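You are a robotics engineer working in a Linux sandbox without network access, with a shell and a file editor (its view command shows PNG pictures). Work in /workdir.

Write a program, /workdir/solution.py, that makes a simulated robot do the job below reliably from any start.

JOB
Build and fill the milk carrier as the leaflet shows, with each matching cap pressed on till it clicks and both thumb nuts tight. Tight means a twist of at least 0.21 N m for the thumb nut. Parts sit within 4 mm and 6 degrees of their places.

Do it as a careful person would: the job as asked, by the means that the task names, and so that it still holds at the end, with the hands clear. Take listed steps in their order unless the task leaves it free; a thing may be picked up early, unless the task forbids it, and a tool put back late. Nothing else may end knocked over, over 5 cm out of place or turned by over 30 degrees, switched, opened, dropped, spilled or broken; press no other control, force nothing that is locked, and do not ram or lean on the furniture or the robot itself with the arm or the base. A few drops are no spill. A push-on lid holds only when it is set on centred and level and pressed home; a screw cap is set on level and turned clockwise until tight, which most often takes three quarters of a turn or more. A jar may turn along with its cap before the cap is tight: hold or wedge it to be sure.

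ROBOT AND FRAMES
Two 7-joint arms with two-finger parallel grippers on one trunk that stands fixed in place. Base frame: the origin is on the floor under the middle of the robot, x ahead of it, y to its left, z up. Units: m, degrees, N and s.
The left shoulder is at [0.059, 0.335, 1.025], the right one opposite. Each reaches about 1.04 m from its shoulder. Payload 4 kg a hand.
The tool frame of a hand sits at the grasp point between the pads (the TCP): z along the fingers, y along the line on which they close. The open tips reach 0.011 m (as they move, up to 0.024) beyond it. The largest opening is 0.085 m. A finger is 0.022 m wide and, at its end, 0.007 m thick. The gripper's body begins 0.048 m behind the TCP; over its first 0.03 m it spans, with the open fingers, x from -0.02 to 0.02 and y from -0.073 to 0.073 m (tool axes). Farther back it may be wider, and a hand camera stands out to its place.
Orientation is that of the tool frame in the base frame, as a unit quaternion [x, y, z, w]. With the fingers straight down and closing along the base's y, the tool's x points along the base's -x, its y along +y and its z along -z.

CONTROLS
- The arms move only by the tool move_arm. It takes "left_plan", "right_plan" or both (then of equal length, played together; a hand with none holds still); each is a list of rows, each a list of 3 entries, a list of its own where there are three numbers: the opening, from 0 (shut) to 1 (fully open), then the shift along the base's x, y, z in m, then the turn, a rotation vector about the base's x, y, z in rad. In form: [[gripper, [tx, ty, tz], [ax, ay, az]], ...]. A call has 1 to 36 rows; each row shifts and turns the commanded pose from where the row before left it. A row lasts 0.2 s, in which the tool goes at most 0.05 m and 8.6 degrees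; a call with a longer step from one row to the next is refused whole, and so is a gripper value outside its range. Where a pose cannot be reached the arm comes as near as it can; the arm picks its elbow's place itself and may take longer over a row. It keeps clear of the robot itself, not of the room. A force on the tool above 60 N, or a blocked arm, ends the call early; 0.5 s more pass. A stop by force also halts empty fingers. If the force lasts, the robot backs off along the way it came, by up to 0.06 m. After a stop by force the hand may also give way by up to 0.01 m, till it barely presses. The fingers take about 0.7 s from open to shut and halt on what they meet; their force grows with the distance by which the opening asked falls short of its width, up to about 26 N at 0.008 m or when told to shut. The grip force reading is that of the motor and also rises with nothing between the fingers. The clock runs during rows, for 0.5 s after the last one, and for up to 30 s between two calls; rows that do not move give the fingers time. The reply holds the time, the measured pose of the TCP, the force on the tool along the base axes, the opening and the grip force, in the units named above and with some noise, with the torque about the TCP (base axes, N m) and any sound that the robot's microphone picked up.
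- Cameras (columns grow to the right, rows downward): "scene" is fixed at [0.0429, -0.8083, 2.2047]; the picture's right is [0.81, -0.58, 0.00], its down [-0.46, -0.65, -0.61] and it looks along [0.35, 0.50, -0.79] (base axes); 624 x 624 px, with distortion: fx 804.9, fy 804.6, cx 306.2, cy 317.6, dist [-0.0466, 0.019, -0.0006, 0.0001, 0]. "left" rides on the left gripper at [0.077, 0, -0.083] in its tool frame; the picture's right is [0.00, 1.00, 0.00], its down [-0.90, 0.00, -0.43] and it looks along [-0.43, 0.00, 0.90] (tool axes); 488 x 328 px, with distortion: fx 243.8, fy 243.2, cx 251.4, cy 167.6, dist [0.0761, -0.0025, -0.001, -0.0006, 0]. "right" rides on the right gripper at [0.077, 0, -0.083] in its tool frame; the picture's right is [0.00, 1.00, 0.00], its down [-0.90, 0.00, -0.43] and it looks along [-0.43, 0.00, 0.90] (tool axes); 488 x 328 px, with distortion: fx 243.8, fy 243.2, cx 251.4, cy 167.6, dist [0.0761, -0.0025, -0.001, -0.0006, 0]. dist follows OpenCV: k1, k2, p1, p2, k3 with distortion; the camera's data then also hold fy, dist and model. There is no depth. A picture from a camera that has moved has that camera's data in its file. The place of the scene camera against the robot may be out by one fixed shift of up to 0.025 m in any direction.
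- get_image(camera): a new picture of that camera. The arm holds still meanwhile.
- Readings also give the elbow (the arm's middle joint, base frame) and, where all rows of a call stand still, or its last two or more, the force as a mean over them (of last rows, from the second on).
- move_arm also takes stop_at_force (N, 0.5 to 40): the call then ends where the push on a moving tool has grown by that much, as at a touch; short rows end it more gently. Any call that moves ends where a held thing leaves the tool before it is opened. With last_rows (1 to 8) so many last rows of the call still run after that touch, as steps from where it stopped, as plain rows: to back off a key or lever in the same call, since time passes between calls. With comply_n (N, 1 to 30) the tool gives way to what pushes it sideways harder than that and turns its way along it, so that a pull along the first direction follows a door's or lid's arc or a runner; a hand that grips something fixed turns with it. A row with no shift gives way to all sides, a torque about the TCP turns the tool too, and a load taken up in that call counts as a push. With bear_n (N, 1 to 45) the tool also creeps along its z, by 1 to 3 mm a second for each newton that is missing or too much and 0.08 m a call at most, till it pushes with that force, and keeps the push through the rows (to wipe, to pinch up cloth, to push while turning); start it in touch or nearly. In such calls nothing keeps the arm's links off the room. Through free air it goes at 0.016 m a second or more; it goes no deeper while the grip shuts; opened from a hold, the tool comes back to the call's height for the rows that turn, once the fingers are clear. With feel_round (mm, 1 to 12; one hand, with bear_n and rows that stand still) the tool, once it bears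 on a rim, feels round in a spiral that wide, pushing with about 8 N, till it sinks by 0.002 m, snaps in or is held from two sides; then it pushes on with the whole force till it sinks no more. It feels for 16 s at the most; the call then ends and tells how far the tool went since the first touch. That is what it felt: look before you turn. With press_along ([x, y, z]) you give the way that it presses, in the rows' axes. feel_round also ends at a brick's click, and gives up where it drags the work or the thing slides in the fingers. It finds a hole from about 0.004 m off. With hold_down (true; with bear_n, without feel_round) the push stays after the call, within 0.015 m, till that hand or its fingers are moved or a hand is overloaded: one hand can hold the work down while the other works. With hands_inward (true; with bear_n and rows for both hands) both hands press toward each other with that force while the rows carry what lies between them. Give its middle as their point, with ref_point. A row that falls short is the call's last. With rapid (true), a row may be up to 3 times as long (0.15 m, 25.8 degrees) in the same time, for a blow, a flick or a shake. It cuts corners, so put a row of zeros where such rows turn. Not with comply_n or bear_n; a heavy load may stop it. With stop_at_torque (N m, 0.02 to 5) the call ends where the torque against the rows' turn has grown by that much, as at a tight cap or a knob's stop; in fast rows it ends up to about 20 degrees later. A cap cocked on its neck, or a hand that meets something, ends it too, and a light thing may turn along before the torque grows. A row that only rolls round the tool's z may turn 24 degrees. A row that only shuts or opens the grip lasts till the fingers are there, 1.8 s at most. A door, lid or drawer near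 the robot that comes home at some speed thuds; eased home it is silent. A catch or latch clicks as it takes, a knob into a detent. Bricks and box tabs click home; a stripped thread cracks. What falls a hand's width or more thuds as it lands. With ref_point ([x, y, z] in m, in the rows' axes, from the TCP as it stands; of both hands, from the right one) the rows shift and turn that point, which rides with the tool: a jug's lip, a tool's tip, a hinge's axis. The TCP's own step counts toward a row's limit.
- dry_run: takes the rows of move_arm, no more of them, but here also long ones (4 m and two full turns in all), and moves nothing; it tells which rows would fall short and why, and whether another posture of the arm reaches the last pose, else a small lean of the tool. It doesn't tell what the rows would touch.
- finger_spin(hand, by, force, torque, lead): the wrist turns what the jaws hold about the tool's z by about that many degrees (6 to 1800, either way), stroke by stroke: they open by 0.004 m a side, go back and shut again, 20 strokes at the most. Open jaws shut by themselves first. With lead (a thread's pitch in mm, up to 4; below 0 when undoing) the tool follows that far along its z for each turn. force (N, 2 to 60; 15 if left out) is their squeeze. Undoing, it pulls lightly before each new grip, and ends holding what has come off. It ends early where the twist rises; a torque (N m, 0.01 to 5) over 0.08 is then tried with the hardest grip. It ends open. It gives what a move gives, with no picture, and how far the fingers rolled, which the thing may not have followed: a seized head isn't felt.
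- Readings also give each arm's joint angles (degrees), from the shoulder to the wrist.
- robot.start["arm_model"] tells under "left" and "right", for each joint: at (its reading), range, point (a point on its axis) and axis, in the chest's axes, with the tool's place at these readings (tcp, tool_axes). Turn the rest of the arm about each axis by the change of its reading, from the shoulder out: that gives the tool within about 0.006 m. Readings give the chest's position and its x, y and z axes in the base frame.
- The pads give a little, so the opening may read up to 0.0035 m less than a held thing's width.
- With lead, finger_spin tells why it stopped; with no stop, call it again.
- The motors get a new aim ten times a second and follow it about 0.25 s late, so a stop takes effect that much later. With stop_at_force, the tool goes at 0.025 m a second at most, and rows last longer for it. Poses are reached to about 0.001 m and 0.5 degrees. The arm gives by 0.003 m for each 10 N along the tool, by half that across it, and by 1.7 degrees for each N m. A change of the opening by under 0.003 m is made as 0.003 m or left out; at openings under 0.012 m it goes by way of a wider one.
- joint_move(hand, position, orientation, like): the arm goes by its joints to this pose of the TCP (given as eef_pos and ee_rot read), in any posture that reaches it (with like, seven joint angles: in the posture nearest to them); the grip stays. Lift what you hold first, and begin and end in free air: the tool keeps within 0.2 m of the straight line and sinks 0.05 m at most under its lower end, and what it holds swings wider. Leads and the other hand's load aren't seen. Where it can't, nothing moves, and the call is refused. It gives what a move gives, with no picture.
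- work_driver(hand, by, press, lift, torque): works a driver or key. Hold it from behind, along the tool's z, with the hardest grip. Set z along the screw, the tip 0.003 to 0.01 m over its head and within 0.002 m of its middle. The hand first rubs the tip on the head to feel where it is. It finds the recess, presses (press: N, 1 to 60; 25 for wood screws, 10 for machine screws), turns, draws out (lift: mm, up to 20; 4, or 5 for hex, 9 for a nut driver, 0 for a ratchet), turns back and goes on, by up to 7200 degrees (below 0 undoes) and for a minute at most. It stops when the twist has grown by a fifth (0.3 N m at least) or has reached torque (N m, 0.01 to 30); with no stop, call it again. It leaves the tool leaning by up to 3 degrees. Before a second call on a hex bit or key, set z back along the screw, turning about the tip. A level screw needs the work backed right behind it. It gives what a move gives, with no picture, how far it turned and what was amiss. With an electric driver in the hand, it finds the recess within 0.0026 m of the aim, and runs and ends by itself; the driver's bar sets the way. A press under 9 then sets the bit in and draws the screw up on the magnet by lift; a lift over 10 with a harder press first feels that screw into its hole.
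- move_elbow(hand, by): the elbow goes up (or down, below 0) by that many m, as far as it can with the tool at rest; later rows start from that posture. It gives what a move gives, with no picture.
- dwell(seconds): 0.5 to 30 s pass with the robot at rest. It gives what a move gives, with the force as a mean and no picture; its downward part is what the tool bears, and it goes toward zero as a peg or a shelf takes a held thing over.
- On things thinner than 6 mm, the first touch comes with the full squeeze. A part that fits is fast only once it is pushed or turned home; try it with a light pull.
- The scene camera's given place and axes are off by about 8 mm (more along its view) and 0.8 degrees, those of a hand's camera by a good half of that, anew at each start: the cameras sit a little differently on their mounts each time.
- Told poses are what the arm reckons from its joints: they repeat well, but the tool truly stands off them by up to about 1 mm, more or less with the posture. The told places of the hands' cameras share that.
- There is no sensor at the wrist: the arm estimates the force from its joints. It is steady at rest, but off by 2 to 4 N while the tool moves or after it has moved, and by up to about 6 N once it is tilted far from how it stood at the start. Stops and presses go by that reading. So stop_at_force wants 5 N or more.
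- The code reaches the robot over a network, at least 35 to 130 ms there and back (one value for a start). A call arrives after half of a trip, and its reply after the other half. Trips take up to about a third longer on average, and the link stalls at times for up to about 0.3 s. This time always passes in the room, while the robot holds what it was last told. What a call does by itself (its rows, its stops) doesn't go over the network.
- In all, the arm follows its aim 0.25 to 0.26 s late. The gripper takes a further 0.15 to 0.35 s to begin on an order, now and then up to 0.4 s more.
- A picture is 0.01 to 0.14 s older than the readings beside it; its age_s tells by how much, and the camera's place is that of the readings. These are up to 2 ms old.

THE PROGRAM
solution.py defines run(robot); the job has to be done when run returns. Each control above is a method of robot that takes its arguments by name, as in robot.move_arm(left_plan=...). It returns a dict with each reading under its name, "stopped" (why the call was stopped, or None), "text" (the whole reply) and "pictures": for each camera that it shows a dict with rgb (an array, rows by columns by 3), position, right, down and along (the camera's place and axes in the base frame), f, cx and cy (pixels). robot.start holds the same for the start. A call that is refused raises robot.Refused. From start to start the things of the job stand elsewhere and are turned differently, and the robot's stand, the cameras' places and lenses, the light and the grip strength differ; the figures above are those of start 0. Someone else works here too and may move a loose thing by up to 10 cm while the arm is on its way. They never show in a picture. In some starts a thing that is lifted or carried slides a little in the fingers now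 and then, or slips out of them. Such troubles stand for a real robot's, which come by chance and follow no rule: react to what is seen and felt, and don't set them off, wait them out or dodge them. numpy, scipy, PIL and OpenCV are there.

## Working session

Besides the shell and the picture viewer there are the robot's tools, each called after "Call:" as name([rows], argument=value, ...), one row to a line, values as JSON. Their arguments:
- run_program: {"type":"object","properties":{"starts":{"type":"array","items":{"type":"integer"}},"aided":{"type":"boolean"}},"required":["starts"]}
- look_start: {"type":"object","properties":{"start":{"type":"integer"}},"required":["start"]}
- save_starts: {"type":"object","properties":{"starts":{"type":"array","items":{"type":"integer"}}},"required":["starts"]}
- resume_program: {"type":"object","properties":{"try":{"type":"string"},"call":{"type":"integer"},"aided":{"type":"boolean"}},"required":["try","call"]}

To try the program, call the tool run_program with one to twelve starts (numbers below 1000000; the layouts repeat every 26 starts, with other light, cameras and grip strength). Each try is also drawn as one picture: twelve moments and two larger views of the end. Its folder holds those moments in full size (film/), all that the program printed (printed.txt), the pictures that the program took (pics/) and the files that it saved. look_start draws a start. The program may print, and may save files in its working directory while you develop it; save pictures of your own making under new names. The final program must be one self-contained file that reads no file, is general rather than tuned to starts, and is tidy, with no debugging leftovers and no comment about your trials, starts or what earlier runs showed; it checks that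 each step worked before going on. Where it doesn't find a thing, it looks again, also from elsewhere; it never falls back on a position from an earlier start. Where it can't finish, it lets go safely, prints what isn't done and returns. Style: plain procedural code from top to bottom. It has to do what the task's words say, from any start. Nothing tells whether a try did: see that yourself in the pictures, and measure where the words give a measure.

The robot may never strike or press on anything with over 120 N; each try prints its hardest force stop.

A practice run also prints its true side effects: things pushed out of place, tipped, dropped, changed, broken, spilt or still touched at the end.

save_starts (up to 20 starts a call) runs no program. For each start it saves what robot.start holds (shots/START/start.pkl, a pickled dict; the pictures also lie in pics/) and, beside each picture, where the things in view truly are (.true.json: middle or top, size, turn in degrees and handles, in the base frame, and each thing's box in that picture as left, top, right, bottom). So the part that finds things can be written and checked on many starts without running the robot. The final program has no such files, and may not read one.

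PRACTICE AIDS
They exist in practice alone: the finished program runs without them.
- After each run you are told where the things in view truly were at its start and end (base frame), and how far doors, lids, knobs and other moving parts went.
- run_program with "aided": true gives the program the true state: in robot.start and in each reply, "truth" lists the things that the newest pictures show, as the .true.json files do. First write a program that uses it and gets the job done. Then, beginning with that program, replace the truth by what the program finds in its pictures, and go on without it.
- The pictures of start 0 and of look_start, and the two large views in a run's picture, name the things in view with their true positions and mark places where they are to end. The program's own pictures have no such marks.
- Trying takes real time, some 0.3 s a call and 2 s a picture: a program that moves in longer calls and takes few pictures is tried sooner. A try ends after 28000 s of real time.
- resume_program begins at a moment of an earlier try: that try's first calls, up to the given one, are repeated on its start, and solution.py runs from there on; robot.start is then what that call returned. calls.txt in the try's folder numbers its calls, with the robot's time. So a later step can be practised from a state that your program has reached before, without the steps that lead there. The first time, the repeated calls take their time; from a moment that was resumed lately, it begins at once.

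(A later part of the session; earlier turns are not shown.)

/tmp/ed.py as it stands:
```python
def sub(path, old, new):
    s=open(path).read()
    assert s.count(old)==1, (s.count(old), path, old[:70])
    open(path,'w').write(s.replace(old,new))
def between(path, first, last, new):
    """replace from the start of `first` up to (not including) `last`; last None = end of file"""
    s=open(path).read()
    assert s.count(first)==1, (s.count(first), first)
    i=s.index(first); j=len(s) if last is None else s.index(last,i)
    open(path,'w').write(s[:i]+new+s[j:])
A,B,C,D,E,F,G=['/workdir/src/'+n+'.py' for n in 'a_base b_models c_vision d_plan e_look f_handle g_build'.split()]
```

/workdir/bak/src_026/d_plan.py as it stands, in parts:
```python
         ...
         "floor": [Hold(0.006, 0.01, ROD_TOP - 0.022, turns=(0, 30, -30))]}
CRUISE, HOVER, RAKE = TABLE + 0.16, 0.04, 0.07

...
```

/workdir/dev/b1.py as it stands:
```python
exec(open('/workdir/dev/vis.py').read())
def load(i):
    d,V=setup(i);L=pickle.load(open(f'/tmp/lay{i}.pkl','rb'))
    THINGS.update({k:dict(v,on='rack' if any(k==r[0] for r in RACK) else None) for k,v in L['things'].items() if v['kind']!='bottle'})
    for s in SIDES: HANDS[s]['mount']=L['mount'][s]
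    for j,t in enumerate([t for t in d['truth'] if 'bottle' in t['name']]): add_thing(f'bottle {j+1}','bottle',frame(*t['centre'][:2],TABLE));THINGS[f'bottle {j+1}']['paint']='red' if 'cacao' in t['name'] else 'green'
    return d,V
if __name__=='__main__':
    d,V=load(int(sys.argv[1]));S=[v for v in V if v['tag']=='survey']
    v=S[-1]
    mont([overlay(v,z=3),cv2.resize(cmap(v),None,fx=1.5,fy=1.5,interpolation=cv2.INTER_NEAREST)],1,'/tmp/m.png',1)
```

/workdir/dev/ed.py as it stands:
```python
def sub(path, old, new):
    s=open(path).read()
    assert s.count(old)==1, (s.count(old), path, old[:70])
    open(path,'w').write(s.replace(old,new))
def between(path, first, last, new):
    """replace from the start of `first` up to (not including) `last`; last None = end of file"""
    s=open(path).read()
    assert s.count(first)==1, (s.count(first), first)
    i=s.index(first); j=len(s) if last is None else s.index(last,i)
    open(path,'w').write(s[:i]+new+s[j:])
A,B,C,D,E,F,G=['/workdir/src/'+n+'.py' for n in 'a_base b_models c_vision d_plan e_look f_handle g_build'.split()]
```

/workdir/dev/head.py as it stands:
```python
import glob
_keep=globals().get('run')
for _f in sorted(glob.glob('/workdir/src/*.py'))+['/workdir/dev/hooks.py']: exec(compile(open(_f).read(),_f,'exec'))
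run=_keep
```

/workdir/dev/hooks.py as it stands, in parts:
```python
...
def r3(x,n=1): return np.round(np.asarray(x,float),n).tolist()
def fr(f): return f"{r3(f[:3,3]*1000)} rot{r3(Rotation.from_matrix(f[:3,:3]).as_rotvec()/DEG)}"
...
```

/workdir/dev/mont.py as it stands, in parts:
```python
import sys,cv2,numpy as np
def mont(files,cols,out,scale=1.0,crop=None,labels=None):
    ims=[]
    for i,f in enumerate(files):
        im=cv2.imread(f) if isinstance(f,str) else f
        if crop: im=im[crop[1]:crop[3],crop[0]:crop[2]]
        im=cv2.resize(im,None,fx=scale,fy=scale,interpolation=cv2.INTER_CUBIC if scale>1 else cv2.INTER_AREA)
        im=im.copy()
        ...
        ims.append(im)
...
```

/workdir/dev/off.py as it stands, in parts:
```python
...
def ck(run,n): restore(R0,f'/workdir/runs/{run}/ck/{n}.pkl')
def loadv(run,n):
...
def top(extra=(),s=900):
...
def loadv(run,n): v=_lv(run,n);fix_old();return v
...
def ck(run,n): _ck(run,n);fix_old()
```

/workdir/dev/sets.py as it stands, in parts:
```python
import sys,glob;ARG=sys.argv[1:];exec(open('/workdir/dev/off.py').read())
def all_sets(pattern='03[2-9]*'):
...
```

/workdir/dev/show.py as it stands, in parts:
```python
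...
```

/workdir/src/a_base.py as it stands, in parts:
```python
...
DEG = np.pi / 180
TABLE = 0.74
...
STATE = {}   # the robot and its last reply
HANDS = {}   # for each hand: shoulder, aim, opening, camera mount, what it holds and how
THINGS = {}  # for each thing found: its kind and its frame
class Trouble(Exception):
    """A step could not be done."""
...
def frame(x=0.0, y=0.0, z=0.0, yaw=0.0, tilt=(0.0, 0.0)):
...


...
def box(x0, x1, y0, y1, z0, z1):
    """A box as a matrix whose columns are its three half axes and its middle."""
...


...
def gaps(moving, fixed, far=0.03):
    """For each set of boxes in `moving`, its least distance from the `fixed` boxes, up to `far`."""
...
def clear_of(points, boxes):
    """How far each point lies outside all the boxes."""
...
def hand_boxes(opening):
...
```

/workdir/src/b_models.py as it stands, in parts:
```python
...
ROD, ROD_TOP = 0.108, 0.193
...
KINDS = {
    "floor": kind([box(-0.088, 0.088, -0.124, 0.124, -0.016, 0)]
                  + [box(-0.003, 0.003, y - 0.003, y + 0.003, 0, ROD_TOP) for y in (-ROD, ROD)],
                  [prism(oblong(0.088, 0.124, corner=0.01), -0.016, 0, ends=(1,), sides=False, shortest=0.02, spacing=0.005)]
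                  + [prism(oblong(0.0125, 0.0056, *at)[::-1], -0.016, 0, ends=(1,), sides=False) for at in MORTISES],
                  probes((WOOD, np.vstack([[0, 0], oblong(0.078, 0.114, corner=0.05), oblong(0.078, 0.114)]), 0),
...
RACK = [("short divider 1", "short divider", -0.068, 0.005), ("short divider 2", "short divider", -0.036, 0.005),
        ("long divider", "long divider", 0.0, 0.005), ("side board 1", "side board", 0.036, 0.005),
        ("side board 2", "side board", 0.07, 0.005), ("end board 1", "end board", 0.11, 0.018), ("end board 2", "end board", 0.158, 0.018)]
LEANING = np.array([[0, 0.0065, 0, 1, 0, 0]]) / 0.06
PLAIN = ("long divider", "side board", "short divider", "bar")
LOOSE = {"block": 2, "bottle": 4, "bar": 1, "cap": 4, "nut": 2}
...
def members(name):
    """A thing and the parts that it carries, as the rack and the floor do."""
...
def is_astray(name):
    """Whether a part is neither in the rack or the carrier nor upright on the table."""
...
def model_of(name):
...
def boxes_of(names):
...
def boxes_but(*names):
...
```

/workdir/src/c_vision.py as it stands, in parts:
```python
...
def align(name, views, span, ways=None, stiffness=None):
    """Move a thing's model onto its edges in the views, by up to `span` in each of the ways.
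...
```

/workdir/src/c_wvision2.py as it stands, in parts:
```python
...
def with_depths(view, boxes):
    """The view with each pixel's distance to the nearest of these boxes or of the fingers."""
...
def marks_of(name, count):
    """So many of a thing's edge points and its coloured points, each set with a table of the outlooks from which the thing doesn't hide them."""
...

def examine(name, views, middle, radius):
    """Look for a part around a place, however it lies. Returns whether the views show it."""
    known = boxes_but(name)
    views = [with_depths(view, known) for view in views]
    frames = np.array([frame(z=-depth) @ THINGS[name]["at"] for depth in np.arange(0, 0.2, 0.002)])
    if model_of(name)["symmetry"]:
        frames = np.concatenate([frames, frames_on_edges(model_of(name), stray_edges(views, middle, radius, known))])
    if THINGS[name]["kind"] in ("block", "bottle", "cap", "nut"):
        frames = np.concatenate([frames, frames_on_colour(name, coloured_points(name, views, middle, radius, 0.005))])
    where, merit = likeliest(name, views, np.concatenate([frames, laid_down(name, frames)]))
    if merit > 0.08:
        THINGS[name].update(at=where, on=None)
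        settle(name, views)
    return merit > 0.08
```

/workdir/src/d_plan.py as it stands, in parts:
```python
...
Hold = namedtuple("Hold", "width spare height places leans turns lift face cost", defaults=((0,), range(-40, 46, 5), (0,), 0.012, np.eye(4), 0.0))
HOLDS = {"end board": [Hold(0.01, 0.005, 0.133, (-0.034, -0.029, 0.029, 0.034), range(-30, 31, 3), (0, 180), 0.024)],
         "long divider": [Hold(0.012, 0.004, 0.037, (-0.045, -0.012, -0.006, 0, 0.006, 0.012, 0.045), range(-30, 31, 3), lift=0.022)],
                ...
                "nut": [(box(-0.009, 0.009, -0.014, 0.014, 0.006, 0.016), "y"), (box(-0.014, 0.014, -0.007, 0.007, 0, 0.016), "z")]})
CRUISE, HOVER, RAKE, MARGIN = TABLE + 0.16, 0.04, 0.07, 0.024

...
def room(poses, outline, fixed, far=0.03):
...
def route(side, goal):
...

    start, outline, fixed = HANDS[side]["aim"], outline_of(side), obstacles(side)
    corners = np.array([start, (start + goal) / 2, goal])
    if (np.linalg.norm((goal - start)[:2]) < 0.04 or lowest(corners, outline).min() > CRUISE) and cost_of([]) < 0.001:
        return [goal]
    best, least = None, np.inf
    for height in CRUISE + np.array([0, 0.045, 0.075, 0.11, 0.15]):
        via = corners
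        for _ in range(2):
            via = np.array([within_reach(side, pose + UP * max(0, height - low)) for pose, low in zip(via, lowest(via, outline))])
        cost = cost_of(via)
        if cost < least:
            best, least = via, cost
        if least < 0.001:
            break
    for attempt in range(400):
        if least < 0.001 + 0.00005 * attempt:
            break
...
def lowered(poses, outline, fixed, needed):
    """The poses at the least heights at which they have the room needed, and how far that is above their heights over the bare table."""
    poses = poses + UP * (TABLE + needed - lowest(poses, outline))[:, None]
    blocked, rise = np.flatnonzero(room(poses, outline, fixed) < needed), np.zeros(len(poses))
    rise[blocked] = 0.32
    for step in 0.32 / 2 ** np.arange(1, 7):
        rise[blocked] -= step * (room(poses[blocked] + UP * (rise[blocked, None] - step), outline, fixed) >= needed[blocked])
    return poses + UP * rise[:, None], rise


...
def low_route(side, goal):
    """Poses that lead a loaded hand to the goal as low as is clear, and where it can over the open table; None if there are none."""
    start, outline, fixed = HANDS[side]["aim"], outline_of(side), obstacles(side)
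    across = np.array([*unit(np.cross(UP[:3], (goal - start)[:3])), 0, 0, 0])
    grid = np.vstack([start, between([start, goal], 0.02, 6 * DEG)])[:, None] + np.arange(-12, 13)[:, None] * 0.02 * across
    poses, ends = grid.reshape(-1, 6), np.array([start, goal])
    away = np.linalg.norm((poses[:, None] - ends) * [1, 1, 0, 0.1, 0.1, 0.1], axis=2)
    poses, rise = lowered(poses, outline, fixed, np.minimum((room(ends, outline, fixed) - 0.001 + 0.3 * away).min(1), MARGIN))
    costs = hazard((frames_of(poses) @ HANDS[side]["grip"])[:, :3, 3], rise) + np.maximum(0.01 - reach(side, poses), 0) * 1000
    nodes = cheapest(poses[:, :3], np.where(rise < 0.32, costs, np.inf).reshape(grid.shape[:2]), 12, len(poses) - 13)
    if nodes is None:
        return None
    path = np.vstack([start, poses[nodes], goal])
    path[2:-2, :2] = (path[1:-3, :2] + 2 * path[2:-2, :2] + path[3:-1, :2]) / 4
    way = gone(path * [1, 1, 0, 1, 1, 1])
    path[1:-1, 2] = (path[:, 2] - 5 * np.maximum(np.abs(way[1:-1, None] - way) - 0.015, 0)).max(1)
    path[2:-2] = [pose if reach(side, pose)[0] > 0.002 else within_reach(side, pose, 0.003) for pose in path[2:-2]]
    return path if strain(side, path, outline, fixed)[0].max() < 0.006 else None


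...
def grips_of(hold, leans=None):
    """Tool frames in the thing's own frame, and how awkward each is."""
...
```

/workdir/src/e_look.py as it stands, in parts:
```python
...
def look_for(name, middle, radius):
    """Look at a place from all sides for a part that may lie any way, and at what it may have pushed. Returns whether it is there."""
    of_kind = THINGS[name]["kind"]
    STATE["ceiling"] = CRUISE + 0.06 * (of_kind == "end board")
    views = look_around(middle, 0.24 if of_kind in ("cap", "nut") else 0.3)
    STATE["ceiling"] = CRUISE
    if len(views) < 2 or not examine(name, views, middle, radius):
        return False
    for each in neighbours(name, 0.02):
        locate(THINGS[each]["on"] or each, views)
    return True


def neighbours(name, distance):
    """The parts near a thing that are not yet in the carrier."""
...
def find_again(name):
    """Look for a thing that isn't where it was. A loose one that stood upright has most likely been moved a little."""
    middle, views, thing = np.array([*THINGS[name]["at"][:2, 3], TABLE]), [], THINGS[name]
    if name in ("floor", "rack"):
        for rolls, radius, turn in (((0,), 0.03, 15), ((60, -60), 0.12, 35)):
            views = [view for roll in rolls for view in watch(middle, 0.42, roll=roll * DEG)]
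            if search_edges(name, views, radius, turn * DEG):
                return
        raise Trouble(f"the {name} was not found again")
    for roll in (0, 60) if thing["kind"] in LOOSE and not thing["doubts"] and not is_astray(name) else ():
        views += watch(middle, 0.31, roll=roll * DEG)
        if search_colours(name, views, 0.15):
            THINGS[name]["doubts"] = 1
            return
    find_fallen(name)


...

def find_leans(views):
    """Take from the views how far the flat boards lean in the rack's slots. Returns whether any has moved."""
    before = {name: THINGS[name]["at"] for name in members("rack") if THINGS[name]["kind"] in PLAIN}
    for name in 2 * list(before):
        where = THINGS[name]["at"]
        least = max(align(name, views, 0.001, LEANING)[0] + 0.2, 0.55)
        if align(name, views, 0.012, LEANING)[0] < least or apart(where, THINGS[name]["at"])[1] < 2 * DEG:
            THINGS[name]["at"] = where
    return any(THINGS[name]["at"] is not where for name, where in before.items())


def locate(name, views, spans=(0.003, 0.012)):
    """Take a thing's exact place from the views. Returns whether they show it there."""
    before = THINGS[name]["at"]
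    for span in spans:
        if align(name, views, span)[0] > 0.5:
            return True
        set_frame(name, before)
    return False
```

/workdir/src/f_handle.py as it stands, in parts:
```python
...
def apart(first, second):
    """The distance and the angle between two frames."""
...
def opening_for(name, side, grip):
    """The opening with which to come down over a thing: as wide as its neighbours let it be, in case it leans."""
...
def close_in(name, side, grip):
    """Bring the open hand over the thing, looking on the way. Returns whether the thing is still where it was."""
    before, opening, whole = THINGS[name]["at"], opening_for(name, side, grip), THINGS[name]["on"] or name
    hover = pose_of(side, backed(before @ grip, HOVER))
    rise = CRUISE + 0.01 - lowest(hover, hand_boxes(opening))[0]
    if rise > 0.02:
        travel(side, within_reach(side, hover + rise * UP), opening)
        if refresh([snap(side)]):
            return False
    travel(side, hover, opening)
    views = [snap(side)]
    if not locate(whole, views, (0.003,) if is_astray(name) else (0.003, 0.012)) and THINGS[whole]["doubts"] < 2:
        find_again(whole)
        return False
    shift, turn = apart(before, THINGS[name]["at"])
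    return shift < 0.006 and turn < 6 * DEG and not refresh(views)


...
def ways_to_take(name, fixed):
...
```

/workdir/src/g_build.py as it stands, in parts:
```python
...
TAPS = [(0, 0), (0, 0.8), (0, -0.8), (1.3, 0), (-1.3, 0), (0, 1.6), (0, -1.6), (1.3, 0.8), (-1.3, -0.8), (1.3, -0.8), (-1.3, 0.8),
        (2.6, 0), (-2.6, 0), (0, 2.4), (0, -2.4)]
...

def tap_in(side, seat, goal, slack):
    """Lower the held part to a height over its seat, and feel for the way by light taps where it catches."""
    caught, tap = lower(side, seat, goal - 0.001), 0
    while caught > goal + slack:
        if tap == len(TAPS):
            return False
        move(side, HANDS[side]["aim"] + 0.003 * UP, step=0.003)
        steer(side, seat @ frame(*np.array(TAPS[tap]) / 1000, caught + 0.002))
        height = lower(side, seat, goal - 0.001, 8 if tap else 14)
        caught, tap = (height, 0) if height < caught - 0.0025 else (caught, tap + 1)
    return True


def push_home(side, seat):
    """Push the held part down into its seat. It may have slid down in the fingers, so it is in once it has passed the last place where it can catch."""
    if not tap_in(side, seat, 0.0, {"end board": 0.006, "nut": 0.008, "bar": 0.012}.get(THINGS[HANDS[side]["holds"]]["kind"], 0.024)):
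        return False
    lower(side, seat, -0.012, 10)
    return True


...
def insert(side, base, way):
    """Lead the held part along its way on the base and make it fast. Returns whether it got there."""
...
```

View /tmp/m.png

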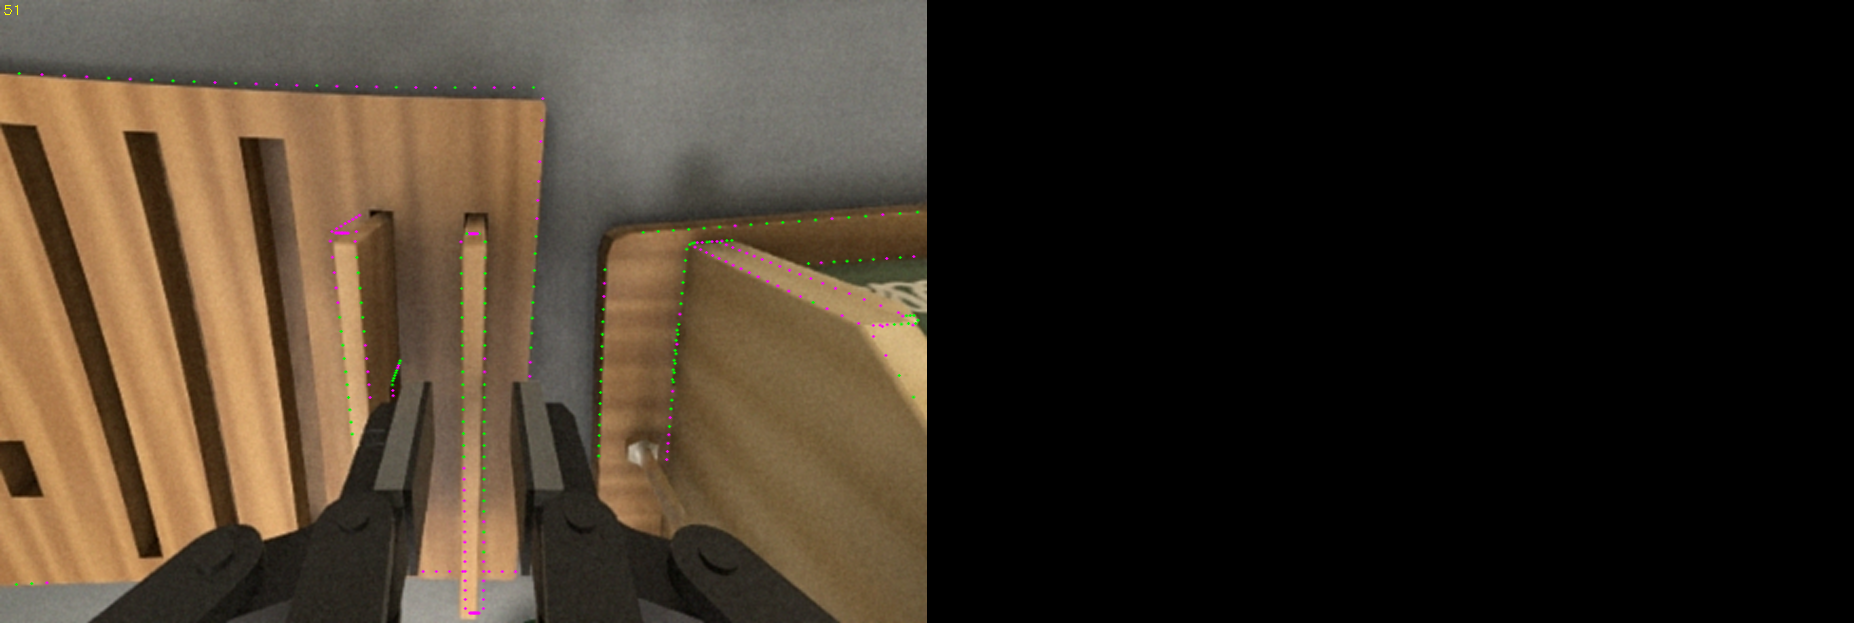

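```bash
cd /workdir; cat > /tmp/e3.py <<'EOF'
exec(open('/workdir/dev/ed.py').read())
H='/workdir/src/c_wvision2.py'
between(E,'def find_leans(views):','def locate(name','')
sub(B,'''LEANING = np.array([[0, 0.0065, 0, 1, 0, 0]]) / 0.06
''','')
sub(H,'''def examine(name, views, middle, radius):''','''def find_leans(views, lost):
    """Take from several views how the flat boards lean in the rack's slots, in case the lost part has knocked them."""
    slots = {name: frame(0, y, z) for name, of_kind, y, z in RACK if of_kind in PLAIN and THINGS[name]["on"] == "rack"}
    views = [with_depths(view, boxes_but(lost, *slots)) for view in views]
    leans = np.array([frame(x / 1000, y / 1000, 0.0065, tilt=(lean * DEG, 0)) @ frame(z=-0.0065)
                      for x, y, lean in itertools.product(range(-4, 5), range(-2, 3), range(-14, 15))])
    for name, slot in slots.items():
        frames = THINGS["rack"]["at"] @ slot @ leans
        merit = likeness(name, views, frames, marks_of(name, 120))
        if merit.max() > 0.1:
            THINGS[name]["at"] = frames[np.argmax(merit)]


def examine(name, views, middle, radius):''')
EOF
python3 /tmp/e3.py; cat > /tmp/c.py <<'EOF'
exec(open('/workdir/dev/off.py').read())
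import glob
def leans():
    out={}
    for n,k,y,z in RACK:
        if k in PLAIN and THINGS[n]['on']=='rack':
            d=np.linalg.inv(THINGS['rack']['at']@frame(0,y,z))@THINGS[n]['at']@frame(z=.0065);out[n[:2]+n[-1]]=(*r3(d[:2,3]*1000,0),round(float(np.degrees(Rotation.from_matrix(d[:3,:3]).as_rotvec()[0]))))
    return out
_lk=likeness;M=[]
def likeness(*a):
    r=_lk(*a);M.append(round(float(r.max()),2));return r
for f in sorted(glob.glob('/workdir/runs/03[468]_*/set*.pkl')):
    run=f.split('/')[-2];n,a,b,m,_=pickle.load(open(f,'rb'))
    if b<a: continue
    V=[loadv(run,k) for k in range(a,b+1)]
    if np.linalg.norm((THINGS['rack']['at'][:3,3]-m)[:2])>0.3 or not leans(): continue
    M.clear();t=time.process_time();find_leans(V,n);print(run,n,a,'%.1fs'%(time.process_time()-t),M,str(leans()).replace('.0','').replace(' ',''),'%.2f'%align('rack',V,0.003)[0],flush=True)
EOF
python3 /tmp/c.py
```

```text
034_start133 long divider 50 8.2s [0.07, 0.07, 0.05, 0.02] {'sh1':(-0,-0,0),'sh2':(0,-0,0),'si1':(-0,-0,0),'si2':(0,-0,0)} 0.89
036_start147 side board 1 60 6.7s [0.11, 0.11] {'sh1':(-2,1,0),'sh2':(-2,2,1)} 0.87
038_start162 short divider 2 78 6.2s [0.27] {'sh1':(0,-1,-1)} 0.95
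038_start163 end board 2 53 8.6s [0.08, 0.19, 0.14, 0.25, 0.2] {'sh1':(-0,-0,0),'sh2':(-0,1,-9),'lor':(-0,1,1),'si1':(-0,0,10),'si2':(-0,-0,10)} 0.75
038_start163 end board 2 58 8.6s [0.09, 0.2, 0.15, 0.27, 0.22] {'sh1':(0,-0,0),'sh2':(0,1,-9),'lor':(0,2,2),'si1':(-0,-0,10),'si2':(-0,-0,10)} 0.91
038_start167 end board 1 30 8.6s [0.19, 0.19, 0.15, 0.26, 0.23] {'sh1':(0,-2,-2),'sh2':(1,-2,-2),'lor':(0,-1,-1),'si1':(-0,1,1),'si2':(1,2,2)} 0.72
038_start175 side board 2 40 7.0s [0.19, 0.22] {'sh1':(-3,-2,-3),'sh2':(-2,0,-1)} 0.75
038_start177 long divider 66 8.8s [0.26, 0.23, 0.18, 0.31, 0.17] {'sh1':(1,-1,9),'sh2':(0,1,1),'lor':(0,0,0),'si1':(0,2,12),'si2':(0,2,12)} 0.81
038_start177 long divider 73 8.2s [0.27, 0.24, 0.3, 0.16] {'sh1':(0,0,10),'sh2':(0,1,1),'si1':(0,1,11),'si2':(0,2,12)} 0.83
```

```bash
cd /workdir; cat > /tmp/e4.py <<'EOF'
exec(open('/workdir/dev/ed.py').read())
H='/workdir/src/c_wvision2.py'
sub(H,'''        if merit.max() > 0.1:
            THINGS[name]["at"] = frames[np.argmax(merit)]
''','''        if merit.max() > 0.1 and apart(THINGS[name]["at"], frames[np.argmax(merit)])[1] > 3.5 * DEG:
            THINGS[name]["at"] = frames[np.argmax(merit)]
''')
sub(H,'for x, y, lean in itertools.product(range(-4, 5), range(-2, 3), range(-14, 15))])','for x, y, lean in itertools.product(range(-3, 4), range(-2, 3), range(-14, 15))])')
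sub(E,'''    STATE["ceiling"] = CRUISE
    if len(views) < 2 or not examine(name, views, middle, radius):
        return False
    for each in neighbours(name, 0.02):
        locate(THINGS[each]["on"] or each, views)
    return True
''','''    STATE["ceiling"] = CRUISE
    if len(views) < 2:
        return False
    if clear_of(middle[None], boxes_of(["rack"]))[0] < 0.2:
        find_leans(views, name)
    if not examine(name, views, middle, radius):
        return False
    for each in set(neighbours(name, 0.02)) - set(members("rack")):
        locate(each, views)
    return True
''')
sub(E,'''    if name in ("floor", "rack"):
        for rolls''','''    if name == "floor":
        for rolls''')
sub(E,'''        raise Trouble(f"the {name} was not found again")
    for roll''','''        raise Trouble("the carrier was not found again")
    for roll''')
sub(F,'''    before, opening, whole = THINGS[name]["at"], opening_for(name, side, grip), THINGS[name]["on"] or name
''','''    before, opening = THINGS[name]["at"], opening_for(name, side, grip)
''')
sub(F,'''    if not locate(whole, views, (0.003,) if is_astray(name) else (0.003, 0.012)) and THINGS[whole]["doubts"] < 2:
        find_again(whole)
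''','''    spans = (0.003,) if THINGS[name]["on"] or is_astray(name) else (0.003, 0.012)
    if not locate(THINGS[name]["on"] or name, views, spans) and THINGS[name]["doubts"] < 2:
        find_again(name)
''')
EOF
python3 /tmp/e4.py; grep -h "align rack" runs/03[468]_*/log.txt | grep -v "start177" | awk '{for(i=1;i<=NF;i++) if($i=="share") print $(i-1), $(i+1)}' | sort | awk '{k=$1" "substr($2,1,3); c[k]++} END{for(k in c) print k,c[k]}' | sort; grep "align rack" runs/03[468]_*/log.txt | grep -v 038_start177 | grep "share 0.[0-5]" | sed 's/sig \[[^]]*\] //' | cut -c1-150
```

```text
0.003 0.3 8
0.003 0.4 66
0.003 0.5 212
0.003 0.6 168
0.003 0.7 93
0.003 0.8 114
0.003 0.9 9
0.012 0.4 48
0.012 0.5 1
runs/036_start139/log.txt:[160 t336 p47] align rack [47] 0.003 share 0.59 d [0.2, 0.4, 0.0] rot[0.0, 0.0, -0.0]
runs/038_start167/log.txt:[136 t298 p40] align rack [40] 0.003 share 0.55 d [0.6, 0.0, 0.0] rot[0.0, 0.0, -0.1]
```

```bash
cd /workdir; for r in 038_start176 038_start163; do echo == $r; awk '/SEAT end board/{on=1} /SEAT long/{on=0} on' runs/$r/log.txt | grep "part \[\|SLID\|TAKE\|WITHDRAW\|DROP\|LOOKED" | sed 's/ t[0-9]* p/ p/; s/, /,/g; s/-0\.0\b/0/g; s/\.0\b//g' | awk '/part/{gsub(/.*part /,""); printf "%s ", $1; next} {print "\n" $0}' | cut -c1-700; done
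```

```text
== 038_start176

[92 p30] TAKE end board 1 left 21.9 grip [-32.8,0,157.7] rot[179.4,0,14.1] to [609.8,-69.4,756] rot[0,0,2.5]
[0.7,-71.8,13.2] [0.7,-0.3,0.2] [0.8,-1,0.3] 
[114 p35] TAKE end board 2 left 21 grip [-31.6,0,157.7] rot[179.8,0,9.4] to [603,112.2,756] rot[0,0,-177.8]
[0.5,70.4,12.7] [0.3,0.6,18.1] [0.1,0.7,17.7] [-0.5,1.5,18] [-0.8,-0.3,17.9] [1.1,0.3,18.2] [-2.6,0.3,18.4] [1.5,3.3,18.3] [-0.8,-1.1,18.2] [0.5,1.6,18.3] [-2,-0.5,18.4] [-0.1,-0.8,18.1] [-1.4,1.3,18.4] [1.2,-0.1,18.9] [-3.3,0.1,18.8] [0.4,3.2,18.3] [-1,-1.8,18.4] 
[200 p39] WITHDRAW
[0,70.4,31.4] 
[209 p41] SLID end board 2 [0.5,0,-18.4] rot[0,-0.1,0] grounded
[-0.4,-0.2,0] [-0.4,0.7,-0.1] 
== 038_start163

[136 p42] TAKE end board 1 left 21.9 grip [-32.8,0,157.7] rot[179.4,0,14.1] to [610.3,-133,756] rot[0,0,4]
[0.1,-71.4,13] [0.8,-0.3,19.8] [0.3,-1.4,19.3] [0.3,-0.2,19.4] [-0.6,-0.8,19.4] [1.8,-0.2,19.4] [-0.4,0,19] [1.3,0.7,18.7] [0.4,-1.7,18.8] [0.7,0,18.8] [-1,-1.4,18.7] [1.7,-1.2,18.5] [-0.6,0.2,18.2] [2.6,0.1,18] [-2.9,-0.5,18.2] [-0.6,2.2,18.1] [-0.1,-3.2,17.5] 
[226 p46] WITHDRAW
[1.1,-72,17.4] 
[238 p48] SLID end board 1 [-2.5,0,-4.5] rot[0,1,0] grounded
[-0.1,0.2,-0.2] [0.5,-1.1,-1.6] 
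[251 p50] TAKE end board 2 left 21 grip [-30.3,0,157.6] rot[179.9,0,4.7] to [597.3,49,756] rot[0,0,-175.8]

[259 p51] DROPPED end board 2 [625.1,34.9,795.5] rot[-0.4,0.2,-165.9] floor [604.1,-41.8,756] rot[0,0,4.2] None

[276 p57] LOOKED end board 2 True merit 0.23 [808.9,58,803] rot[-59.3,-88.4,54.4] views 53 57 26s

[288 p62] LOOKED end board 2 True merit 0.29 [807.4,57.8,803.2] rot[-59.8,-89,54.1] views 58 62 38s
```

```bash
cd /workdir; cat > /tmp/c.py <<'EOF'
exec(open('/workdir/dev/off.py').read())
STATE['misses']=0
B=KINDS['end board']['boxes']
rod=np.array([box(-.003,.003,-.02,-.014,0,ROD_TOP)]);nb=frame(y=0.048)@B
L=np.arange(-30,31,6)
print('lean      ',L)
for h in (0.112,0.118,0.124,0.133):
  for p in (0.02,0.024,0.029,0.034):
    g=grips_of(Hold(0.01,0.004,h,(p,),L,(0,)))[0]
    own=gaps(g[:,None]@hand_boxes(0.014)[:6],B)
    r=gaps(g[:,None]@hand_boxes(0.018),rod);n=gaps(g[:,None]@hand_boxes(0.018),nb)
    print(h,p,'own',' '.join('%3.0f'%(1000*x) for x in own),' rod',' '.join('%3.0f'%(1000*x) for x in r),' nb',' '.join('%3.0f'%(1000*x) for x in n))
EOF
python3 /tmp/c.py
```

```text
lean       [-30 -24 -18 -12  -6   0   6  12  18  24  30]
0.112 0.02 own  25  23  21  19  19  18  16  13  10   6   5  rod   8   7   7   6   2  -3 -10 -11 -11 -10 -10  nb   1  -0  -1  -2  -2  -2  -3  -3  -6  -8  -9
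0.112 0.024 own  27  24  22  20  19  18  16  13  10   5   3  rod  12  11  11  10   6   1  -8 -12 -12 -11 -10  nb   3   1  -1  -2  -2  -2  -3  -3  -3  -8 -10
0.112 0.029 own  30  26  24  21  20  18  16  13  10   6   1  rod  17  16  16  15  11   6  -3 -11 -13 -13 -12  nb   3   3   0  -1  -2  -2  -3  -3  -3  -5 -10
0.112 0.034 own  30  29  25  22  20  18  17  13  10   6   1  rod  22  21  21  20  16  11   2  -6 -15 -15 -15  nb   5   3   3  -0  -2  -2  -3  -4  -4  -5  -7
0.118 0.02 own  30  28  27  25  25  24  22  19  15  12  10  rod   8   7   7   6   2  -3  -9 -10 -10 -10 -10  nb   3   2   1   1   1   0   0   0  -3  -5  -6
0.118 0.024 own  30  30  28  26  25  24  22  19  16  10   8  rod  12  11  11  10   6   1  -5 -10 -10 -10 -10  nb   3   3   2   1   1   0   0  -0  -2  -5  -7
0.118 0.029 own  30  30  29  27  26  24  22  19  16  12   6  rod  17  16  16  15  11   6  -2  -7 -10 -10 -10  nb   4   3   3   2   1   0  -0  -1  -1  -3  -7
0.118 0.034 own  30  30  30  28  26  24  22  19  16  12   7  rod  22  21  21  20  16  11   3  -5  -9 -10 -10  nb   8   4   3   2   1   0  -0  -1  -1  -2  -4
0.124 0.02 own  30  30  30  30  30  30  28  25  20  17  16  rod   8   7   7   6   2  -2  -9 -10 -10 -10 -10  nb   3   3   3   3   3   3   3   1  -0  -2  -4
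0.124 0.024 own  30  30  30  30  30  30  28  25  22  16  14  rod  12  11  11  10   6   1  -5 -10 -10 -10 -10  nb   3   3   3   3   3   3   3   3   0  -2  -4
0.124 0.029 own  30  30  30  30  30  30  28  25  22  18  11  rod  17  16  16  15  11   6   0  -6 -10 -10 -10  nb   7   3   3   3   3   3   3   2   2  -0  -4
0.124 0.034 own  30  30  30  30  30  30  28  25  22  18  13  rod  22  21  21  20  16  11   4  -2  -6 -10 -10  nb  11   7   3   3   3   3   2   2   1   1  -1
0.133 0.02 own  30  30  30  30  30  30  30  30  30  26  23  rod   8   7   7   6   2  -2  -9 -10 -10 -10 -10  nb   9   8   7   6   5   5   5   3   3   3   1
0.133 0.024 own  30  30  30  30  30  30  30  30  30  24  21  rod  12  11  11  10   6   1  -5 -10 -10 -10 -10  nb  11   9   8   7   6   5   4   4   3   3   1
0.133 0.029 own  30  30  30  30  30  30  30  30  30  25  19  rod  17  16  16  15  11   6   0  -6 -10 -10 -10  nb  14  11   9   8   6   5   4   3   3   3   1
0.133 0.034 own  30  30  30  30  30  30  30  30  30  27  21  rod  22  21  21  20  16  11   5  -1  -6 -10 -10  nb  16  13  11   9   7   5   3   3   3   3   3
```

```bash
cd /workdir; cat > /tmp/e5.py <<'EOF'
exec(open('/workdir/dev/ed.py').read())
sub(D,'''HOLDS = {"end board": [Hold(0.01, 0.005, 0.133, (-0.034, -0.029, 0.029, 0.034), range(-30, 31, 3), (0, 180), 0.024)],''',
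'''HOLDS = {"end board": [Hold(0.01, 0.004, height, (-0.034, -0.029, -0.024, 0.024, 0.029, 0.034), range(-30, 31, 3), (0, 180), 0.024, cost=cost)
                       for height, cost in ((0.112, 0), (0.124, 0.002), (0.133, 0.009))],''')
sub(D,'CRUISE, HOVER, RAKE, MARGIN = TABLE + 0.16, 0.04, 0.07, 0.024','CRUISE, HOVER, RAKE = TABLE + 0.16, 0.04, 0.07')
sub(D,'''    blocked, rise = np.flatnonzero(room(poses, outline, fixed) < needed), np.zeros(len(poses))''','''    blocked, rise = np.flatnonzero(room(poses, outline, fixed, needed.max()) < needed), np.zeros(len(poses))''')
sub(D,'''outline, fixed) >= needed[blocked])''','''outline, fixed, needed.max()) >= needed[blocked])''')
sub(D,'''    poses, rise = lowered(poses, outline, fixed, np.minimum((room(ends, outline, fixed) - 0.001 + 0.3 * away).min(1), MARGIN))
''','''    margin = 0.023 + 0.1 * model_of(HANDS[side]["holds"])["radius"]
    poses, rise = lowered(poses, outline, fixed, np.minimum((room(ends, outline, fixed) - 0.001 + 0.3 * away).min(1), margin))
''')
sub(G,'''def tap_in(side, seat, goal, slack):''','''def tap_in(side, seat, goal, slack, highest=np.inf):''')
sub(G,'''        if tap == len(TAPS):
''','''        if tap == len(TAPS) or tap and caught > highest:
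''')
sub(G,'''    """Push the held part down into its seat. It may have slid down in the fingers, so it is in once it has passed the last place where it can catch."""
    if not tap_in(side, seat, 0.0, {"end board": 0.006, "nut": 0.008, "bar": 0.012}.get(THINGS[HANDS[side]["holds"]]["kind"], 0.024)):
''','''    """Push the held part down into its seat. It may have slid down in the fingers, so it is in once it has passed the last place where it can catch.

    An end board that catches higher up than its tenons are long has to be sounded again.
    """
    if not tap_in(side, seat, 0.0, *{"end board": (0.006, 0.0155), "nut": (0.008,), "bar": (0.012,)}.get(THINGS[HANDS[side]["holds"]]["kind"], (0.024,))):
''')
sub(G,'''    for _ in range(2):
        if insert(side, base, way):''','''    for _ in range(4 if of_kind == "end board" else 2):
        if insert(side, base, way):''')
EOF
python3 /tmp/e5.py; grep -n MARGIN src/*.py; python3 dev/show.py runs/038_start163 1.3 3 58 59 60 61 62 63; cat > /tmp/c.py <<'EOF'
exec(open('/workdir/dev/off.py').read())
ck('038_start163',288)
n='end board 2';print(fr(THINGS[n]['at']),THINGS[n]['at'][:3,:3].round(2),STATE['sides'],fr(THINGS['floor']['at']))
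cv2.imwrite('/tmp/t.png',top([(boxes_of([n]),(0,255,255))],1000))
F=ways_to_take(n,boxes_but(n));print(len(F),[(f['side'],round(f['merit'],4),fr(f['grip'])) for f in F[:5]])
print(neighbours(n,0.08))
EOF
python3 /tmp/c.py; tail -12 runs/038_start163/log.txt | cut -c1-160
```

```text
[807.4, 57.8, 803.2] rot[-59.8, -89.0, 54.1] [[-0.13  0.16 -0.98]
 [ 0.94  0.32 -0.07]
 [ 0.3  -0.93 -0.2 ]] ['left', 'right'] [604.1, -41.8, 756.0] rot[0.0, 0.0, 4.2]
0 []
['short divider 1', 'short divider 2', 'long divider', 'side board 1', 'bar 1']
[292 t617 p62] CHECKPOINT 292 room
[292 t617 p62] SEAT end board [0.0, 91.0, 0.0] rot[0.0, 0.0, 180.0]
[292 t617 p62] SET ASIDE end board 2
[292 t617 p62] plan aside end board 2 [] 2s
[292 t617 p62] SET ASIDE short divider 1
[292 t617 p62] plan aside short divider 1 [] 0s
[292 t617 p62] SET ASIDE end board 2
[292 t617 p62] plan aside end board 2 [] 2s
[292 t617 p62] TROUBLE the end board could not be moved to a better place
[292 t617 p62] CHECKPOINT 292 trouble
   [293 t635] move_arm left 2 {'stop_at_force': 8} pos[466.0, 270.3, 1050.2] F[0.9, 2.6, -1.6] op0.0 j[4, 14, -5, 89, 1, 76, 0] ez1.43 wall 0.15  
   [294 t636] move_arm right 2 {'stop_at_force': 8} pos[447.6, -474.7, 1050.3] F[-0.7, 0.9, -2.5] op0.0 j[-3, 15, 23, 89, -6, 77, 7] ez1.43 wall 0.82  Traceback (most recent call last):
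  File "/workdir/dev/show.py", line 9, in <module>
    mont([overlay(loadv(int(n)),z=z) for n in ns],int(sys.argv[3]),'/tmp/m.png',1,labels=ns)
                  ~~~~~^^^^^^^^
  File "/workdir/dev/show.py", line 6, in loadv
    v,c=pickle.load(open(f'{run}/v/{n}.pkl','rb'));v['image']=v['image'].astype(np.float32);THINGS.clear();THINGS.update(c['things']);HANDS.update(c['hands']);STATE.update(c['state']);STATE['reply']={};return v
                    ~~~~^^^^^^^^^^^^^^^^^^^^^^^^^
FileNotFoundError: [Errno 2] No such file or directory: '/workdir/runs/038_start163/v/63.pkl'
```

View /tmp/m.png

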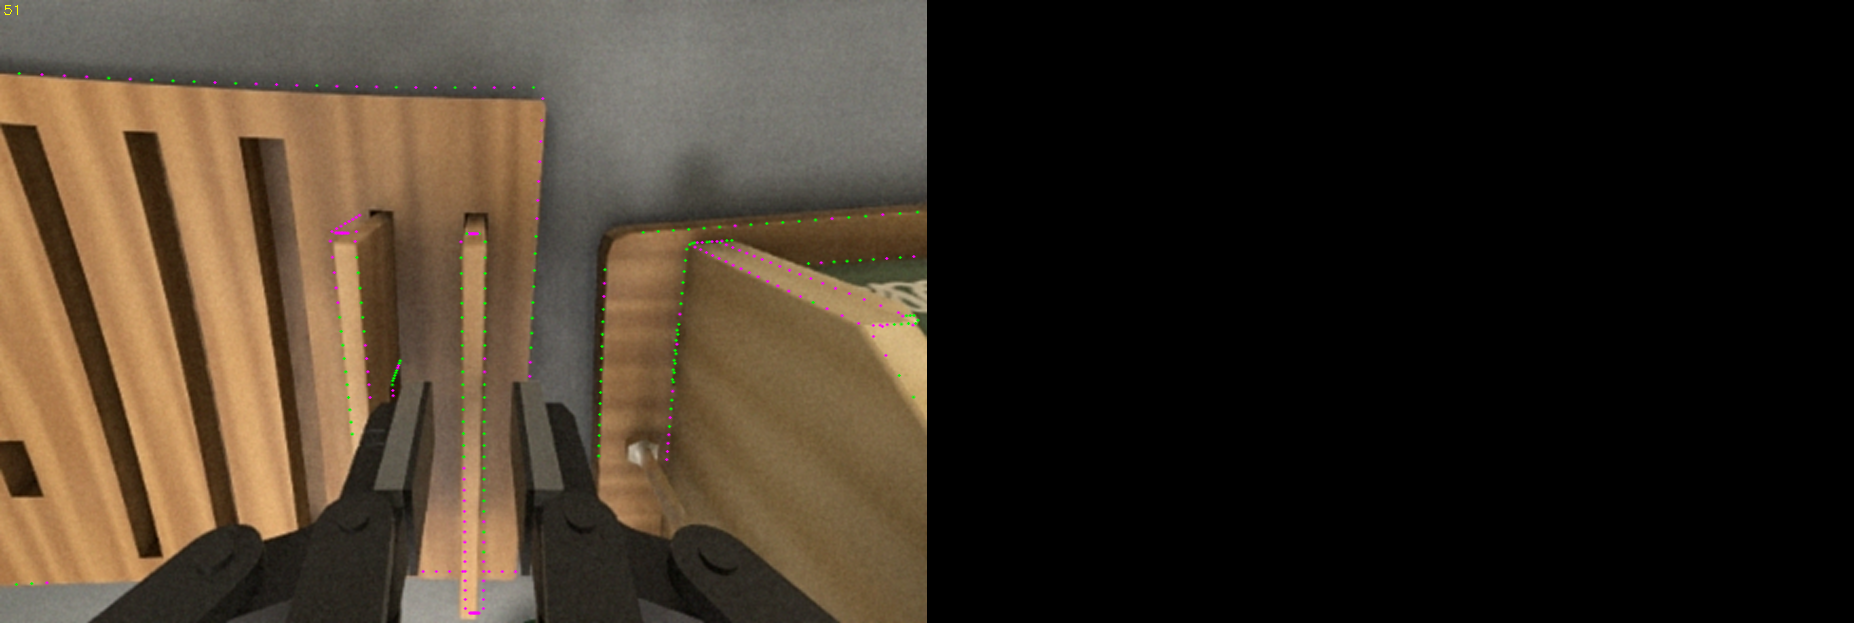

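View /tmp/t.png

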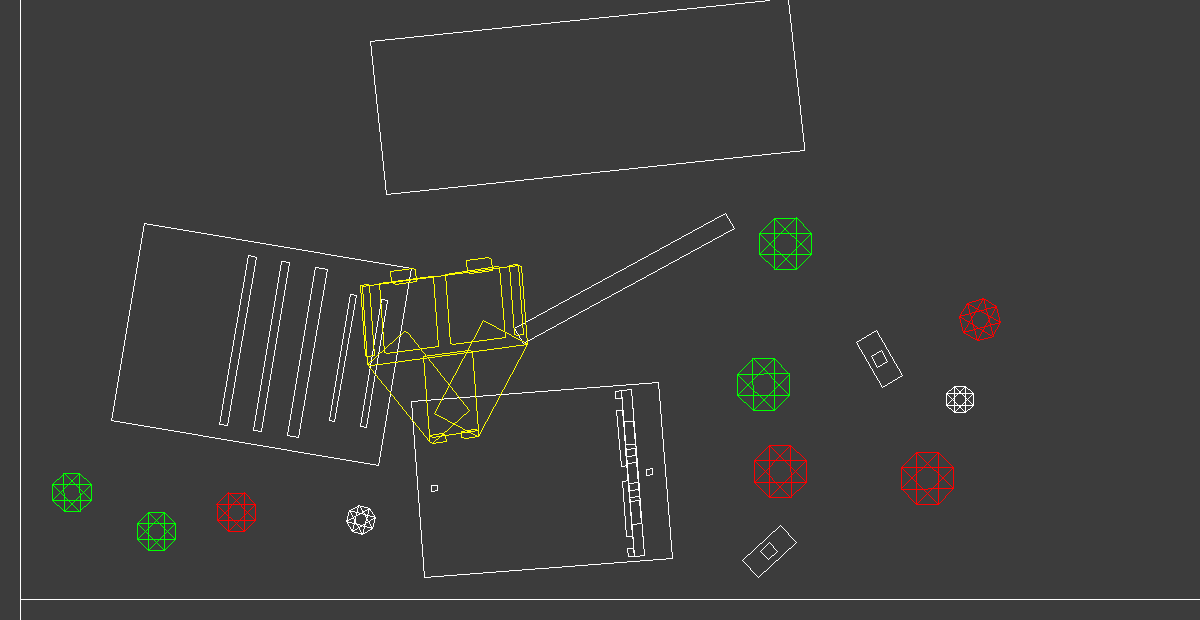

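```bash
cd /workdir; export OMP_NUM_THREADS=1; cat dev/sim2.sh; cat dev/sim3.py; (python3 dev/sim.py 3,7,8 > /tmp/s0.txt 2>&1 & python3 dev/sim.py 20,21,15 > /tmp/s1.txt 2>&1; wait); cat /tmp/s0.txt /tmp/s1.txt
```

```text
#!/bin/bash
cd /workdir; export OMP_NUM_THREADS=1
python3 dev/sim.py 0 2 $@ > /tmp/s0.txt 2>&1 &
python3 dev/sim.py 1 2 $@ > /tmp/s1.txt 2>&1
wait
cat /tmp/s0.txt /tmp/s1.txt | sort -n | cut -c1-420 | tail -40
# odd poses in the kinematic sim: python3 dev/sim3.py first step count [kinds]
import sys;A3=sys.argv[1:];sys.argv=['x','-'];exec(open('/workdir/dev/sim.py').read())
import copy
ORDER=['end board','long divider','side board','short divider','block','bottle','cap','bar','nut']
def fast_forward(kind,rng):
    g=working_place();set_frame('floor',g)
    for n in loose_things():
        if gaps(boxes_of([n])[None],finished(g))[0]<0.005: THINGS[n]['at']=free_spots(n,finished(g))[0]
    for step in steps():
        k,seat=step[:2];paint=step[2] if len(step)>2 else None;base=step[3] if len(step)>3 else 'floor'
        names=[n for n in named(k) if THINGS[n]['on']!='floor' and THINGS[n].get('paint')==paint]
        if k==kind and (rng.random()<0.5 or sum(THINGS[n]['on']!='floor' for n in named(k))==1): return names[0],step
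        THINGS[names[0]].update(at=THINGS[base]['at']@seat,on='floor')
def drop(name,rng):
    k=THINGS[name]['kind'];a=THINGS[name]['at'][:2,3];b=THINGS['floor']['at'][:2,3];T=np.linalg.inv(THINGS['table']['at'])
    tilts={'cap':[(180,0)],'nut':[(180,0),(180,0),(38,0)],'block':[(90,0),(90,0),(0,90)],'bottle':[(90,0)],'bar':[(90,0)]}.get(k,[(90,0),(-90,0)])
    tilt=np.array(tilts[rng.integers(len(tilts))])*DEG;yaw0=yaw_of(THINGS[name]['at'])
    for j in range(3000):
        p=a+(b-a)*rng.random()+rng.normal(size=2)*(0.03+j*0.00003);yaw=yaw0+rng.normal()*0.5 if k not in LOOSE or k=='bar' else rng.uniform(0,6.28)
        F=frame(*p,0,yaw,tilt)@np.linalg.inv(heart_of(name))
        for h,sup in ((TABLE,None),(TABLE+0.016,'floor'),(TABLE+0.018,'rack')):
            F[2,3]+=h-lowest_of(F@model_of(name)['boxes'])
            if sup and clear_of(np.array([[*p,h-0.005]]),boxes_of([sup])[:1])[0]>-0.004: continue
            if gaps((frame(z=0.001)@F@model_of(name)['boxes'])[None],boxes_but(name))[0]>0.0005 and placed(T,[*p,0])[0]>0.04:
                THINGS[name].update(at=F,on=None,doubts=1);return f"{r3(tilt/DEG,0)} {sup}"
r3=lambda x,n=1:np.round(np.asarray(x,float),n).tolist()
wrap('hand_over',lambda n,t:NOTES.append(f"HO{t['side'][0]}z{(t['meeting'][2,3]-TABLE)*100:.0f}"))
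for j in ([int(a) for a in A3[0].split(',') if a] if ',' in A3[0] else range(int(A3[0]),int(A3[2]),int(A3[1]))):
    rng=np.random.default_rng(j);kind=ORDER[j%9];i=(j*7+j//9)%26;start(i);name,step=fast_forward(kind,rng);how=drop(name,rng);NOTES.clear();t=time.process_time();res='ok'
    try: seat_part(*step)
    except Trouble as e:
        res=f'TROUBLE {e} {[f.name for f in traceback.extract_tb(sys.exc_info()[2])][-3:]}';pickle.dump((THINGS,name),open(f'/tmp/simfail{j}.pkl','wb'))
    print(j,'L',i,name,how,res,f"{time.process_time()-t:.0f}s",'calls',COUNT.get('calls'),'jm',COUNT.get('jm',0),*[f'{k} {v}' for k,v in WORST.items()],'|',' '.join(dict.fromkeys(NOTES)),flush=True)
3 ok 67s lr1.6 calls 277 jm 3 wall 11 j6 23 j2 15 -j6 -108 -j7 -147 -j5 -50 -sw -60 -dev -0.5 | A:block2 A:cap1 A:nut2 F rake | HIGH:endboard2 HIGH:sideboard1 HIGH:bottle3
7 ok 83s lr1.5 calls 303 jm 28 wall 14 j6 18 j2 9 -j6 -110 -j7 -156 -j5 -121 -sw -70 -dev -0.6 | A:block2 A:cap2 A:nut1 A:nut2 F rake | HIGH:bottle2 HIGH:bottle4 HIGH:nut1
8 ok 67s lr2.4 calls 243 jm 0 wall 34 j6 28 j2 9 -j6 -106 -j7 -123 -j5 -34 -sw -37 | | HIGH:sideboard2 HIGH:bottle2 A:nut2
20 ok 68s lr1.9 calls 269 jm 19 wall 10 j6 17 j2 14 -j6 -105 -j7 -153 -j5 -113 -sw -57 -dev -0.7 | A:cap4 A:nut2 F rake | HIGH:bottle2 A:nut1
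21 ok 73s lr1.6 calls 280 jm 0 wall 20 j6 31 j2 13 -j6 -103 -j7 -152 -j5 -28 -sw -45 | A:block2 A:nut1 A:nut2 HIGH:nut2 F rake | HIGH:bottle3
15 ok 60s lr2.2 calls 226 jm 0 wall 17 j6 27 j2 9 -j6 -97 -j7 -155 -j5 -29 -sw -68 | A:bottle2 | HIGH:longdivider
```

```bash
cd /workdir; python3 dev/show.py runs/038_start163 1.25 3 58 59 60 61 62
```

```text
(no output)
```

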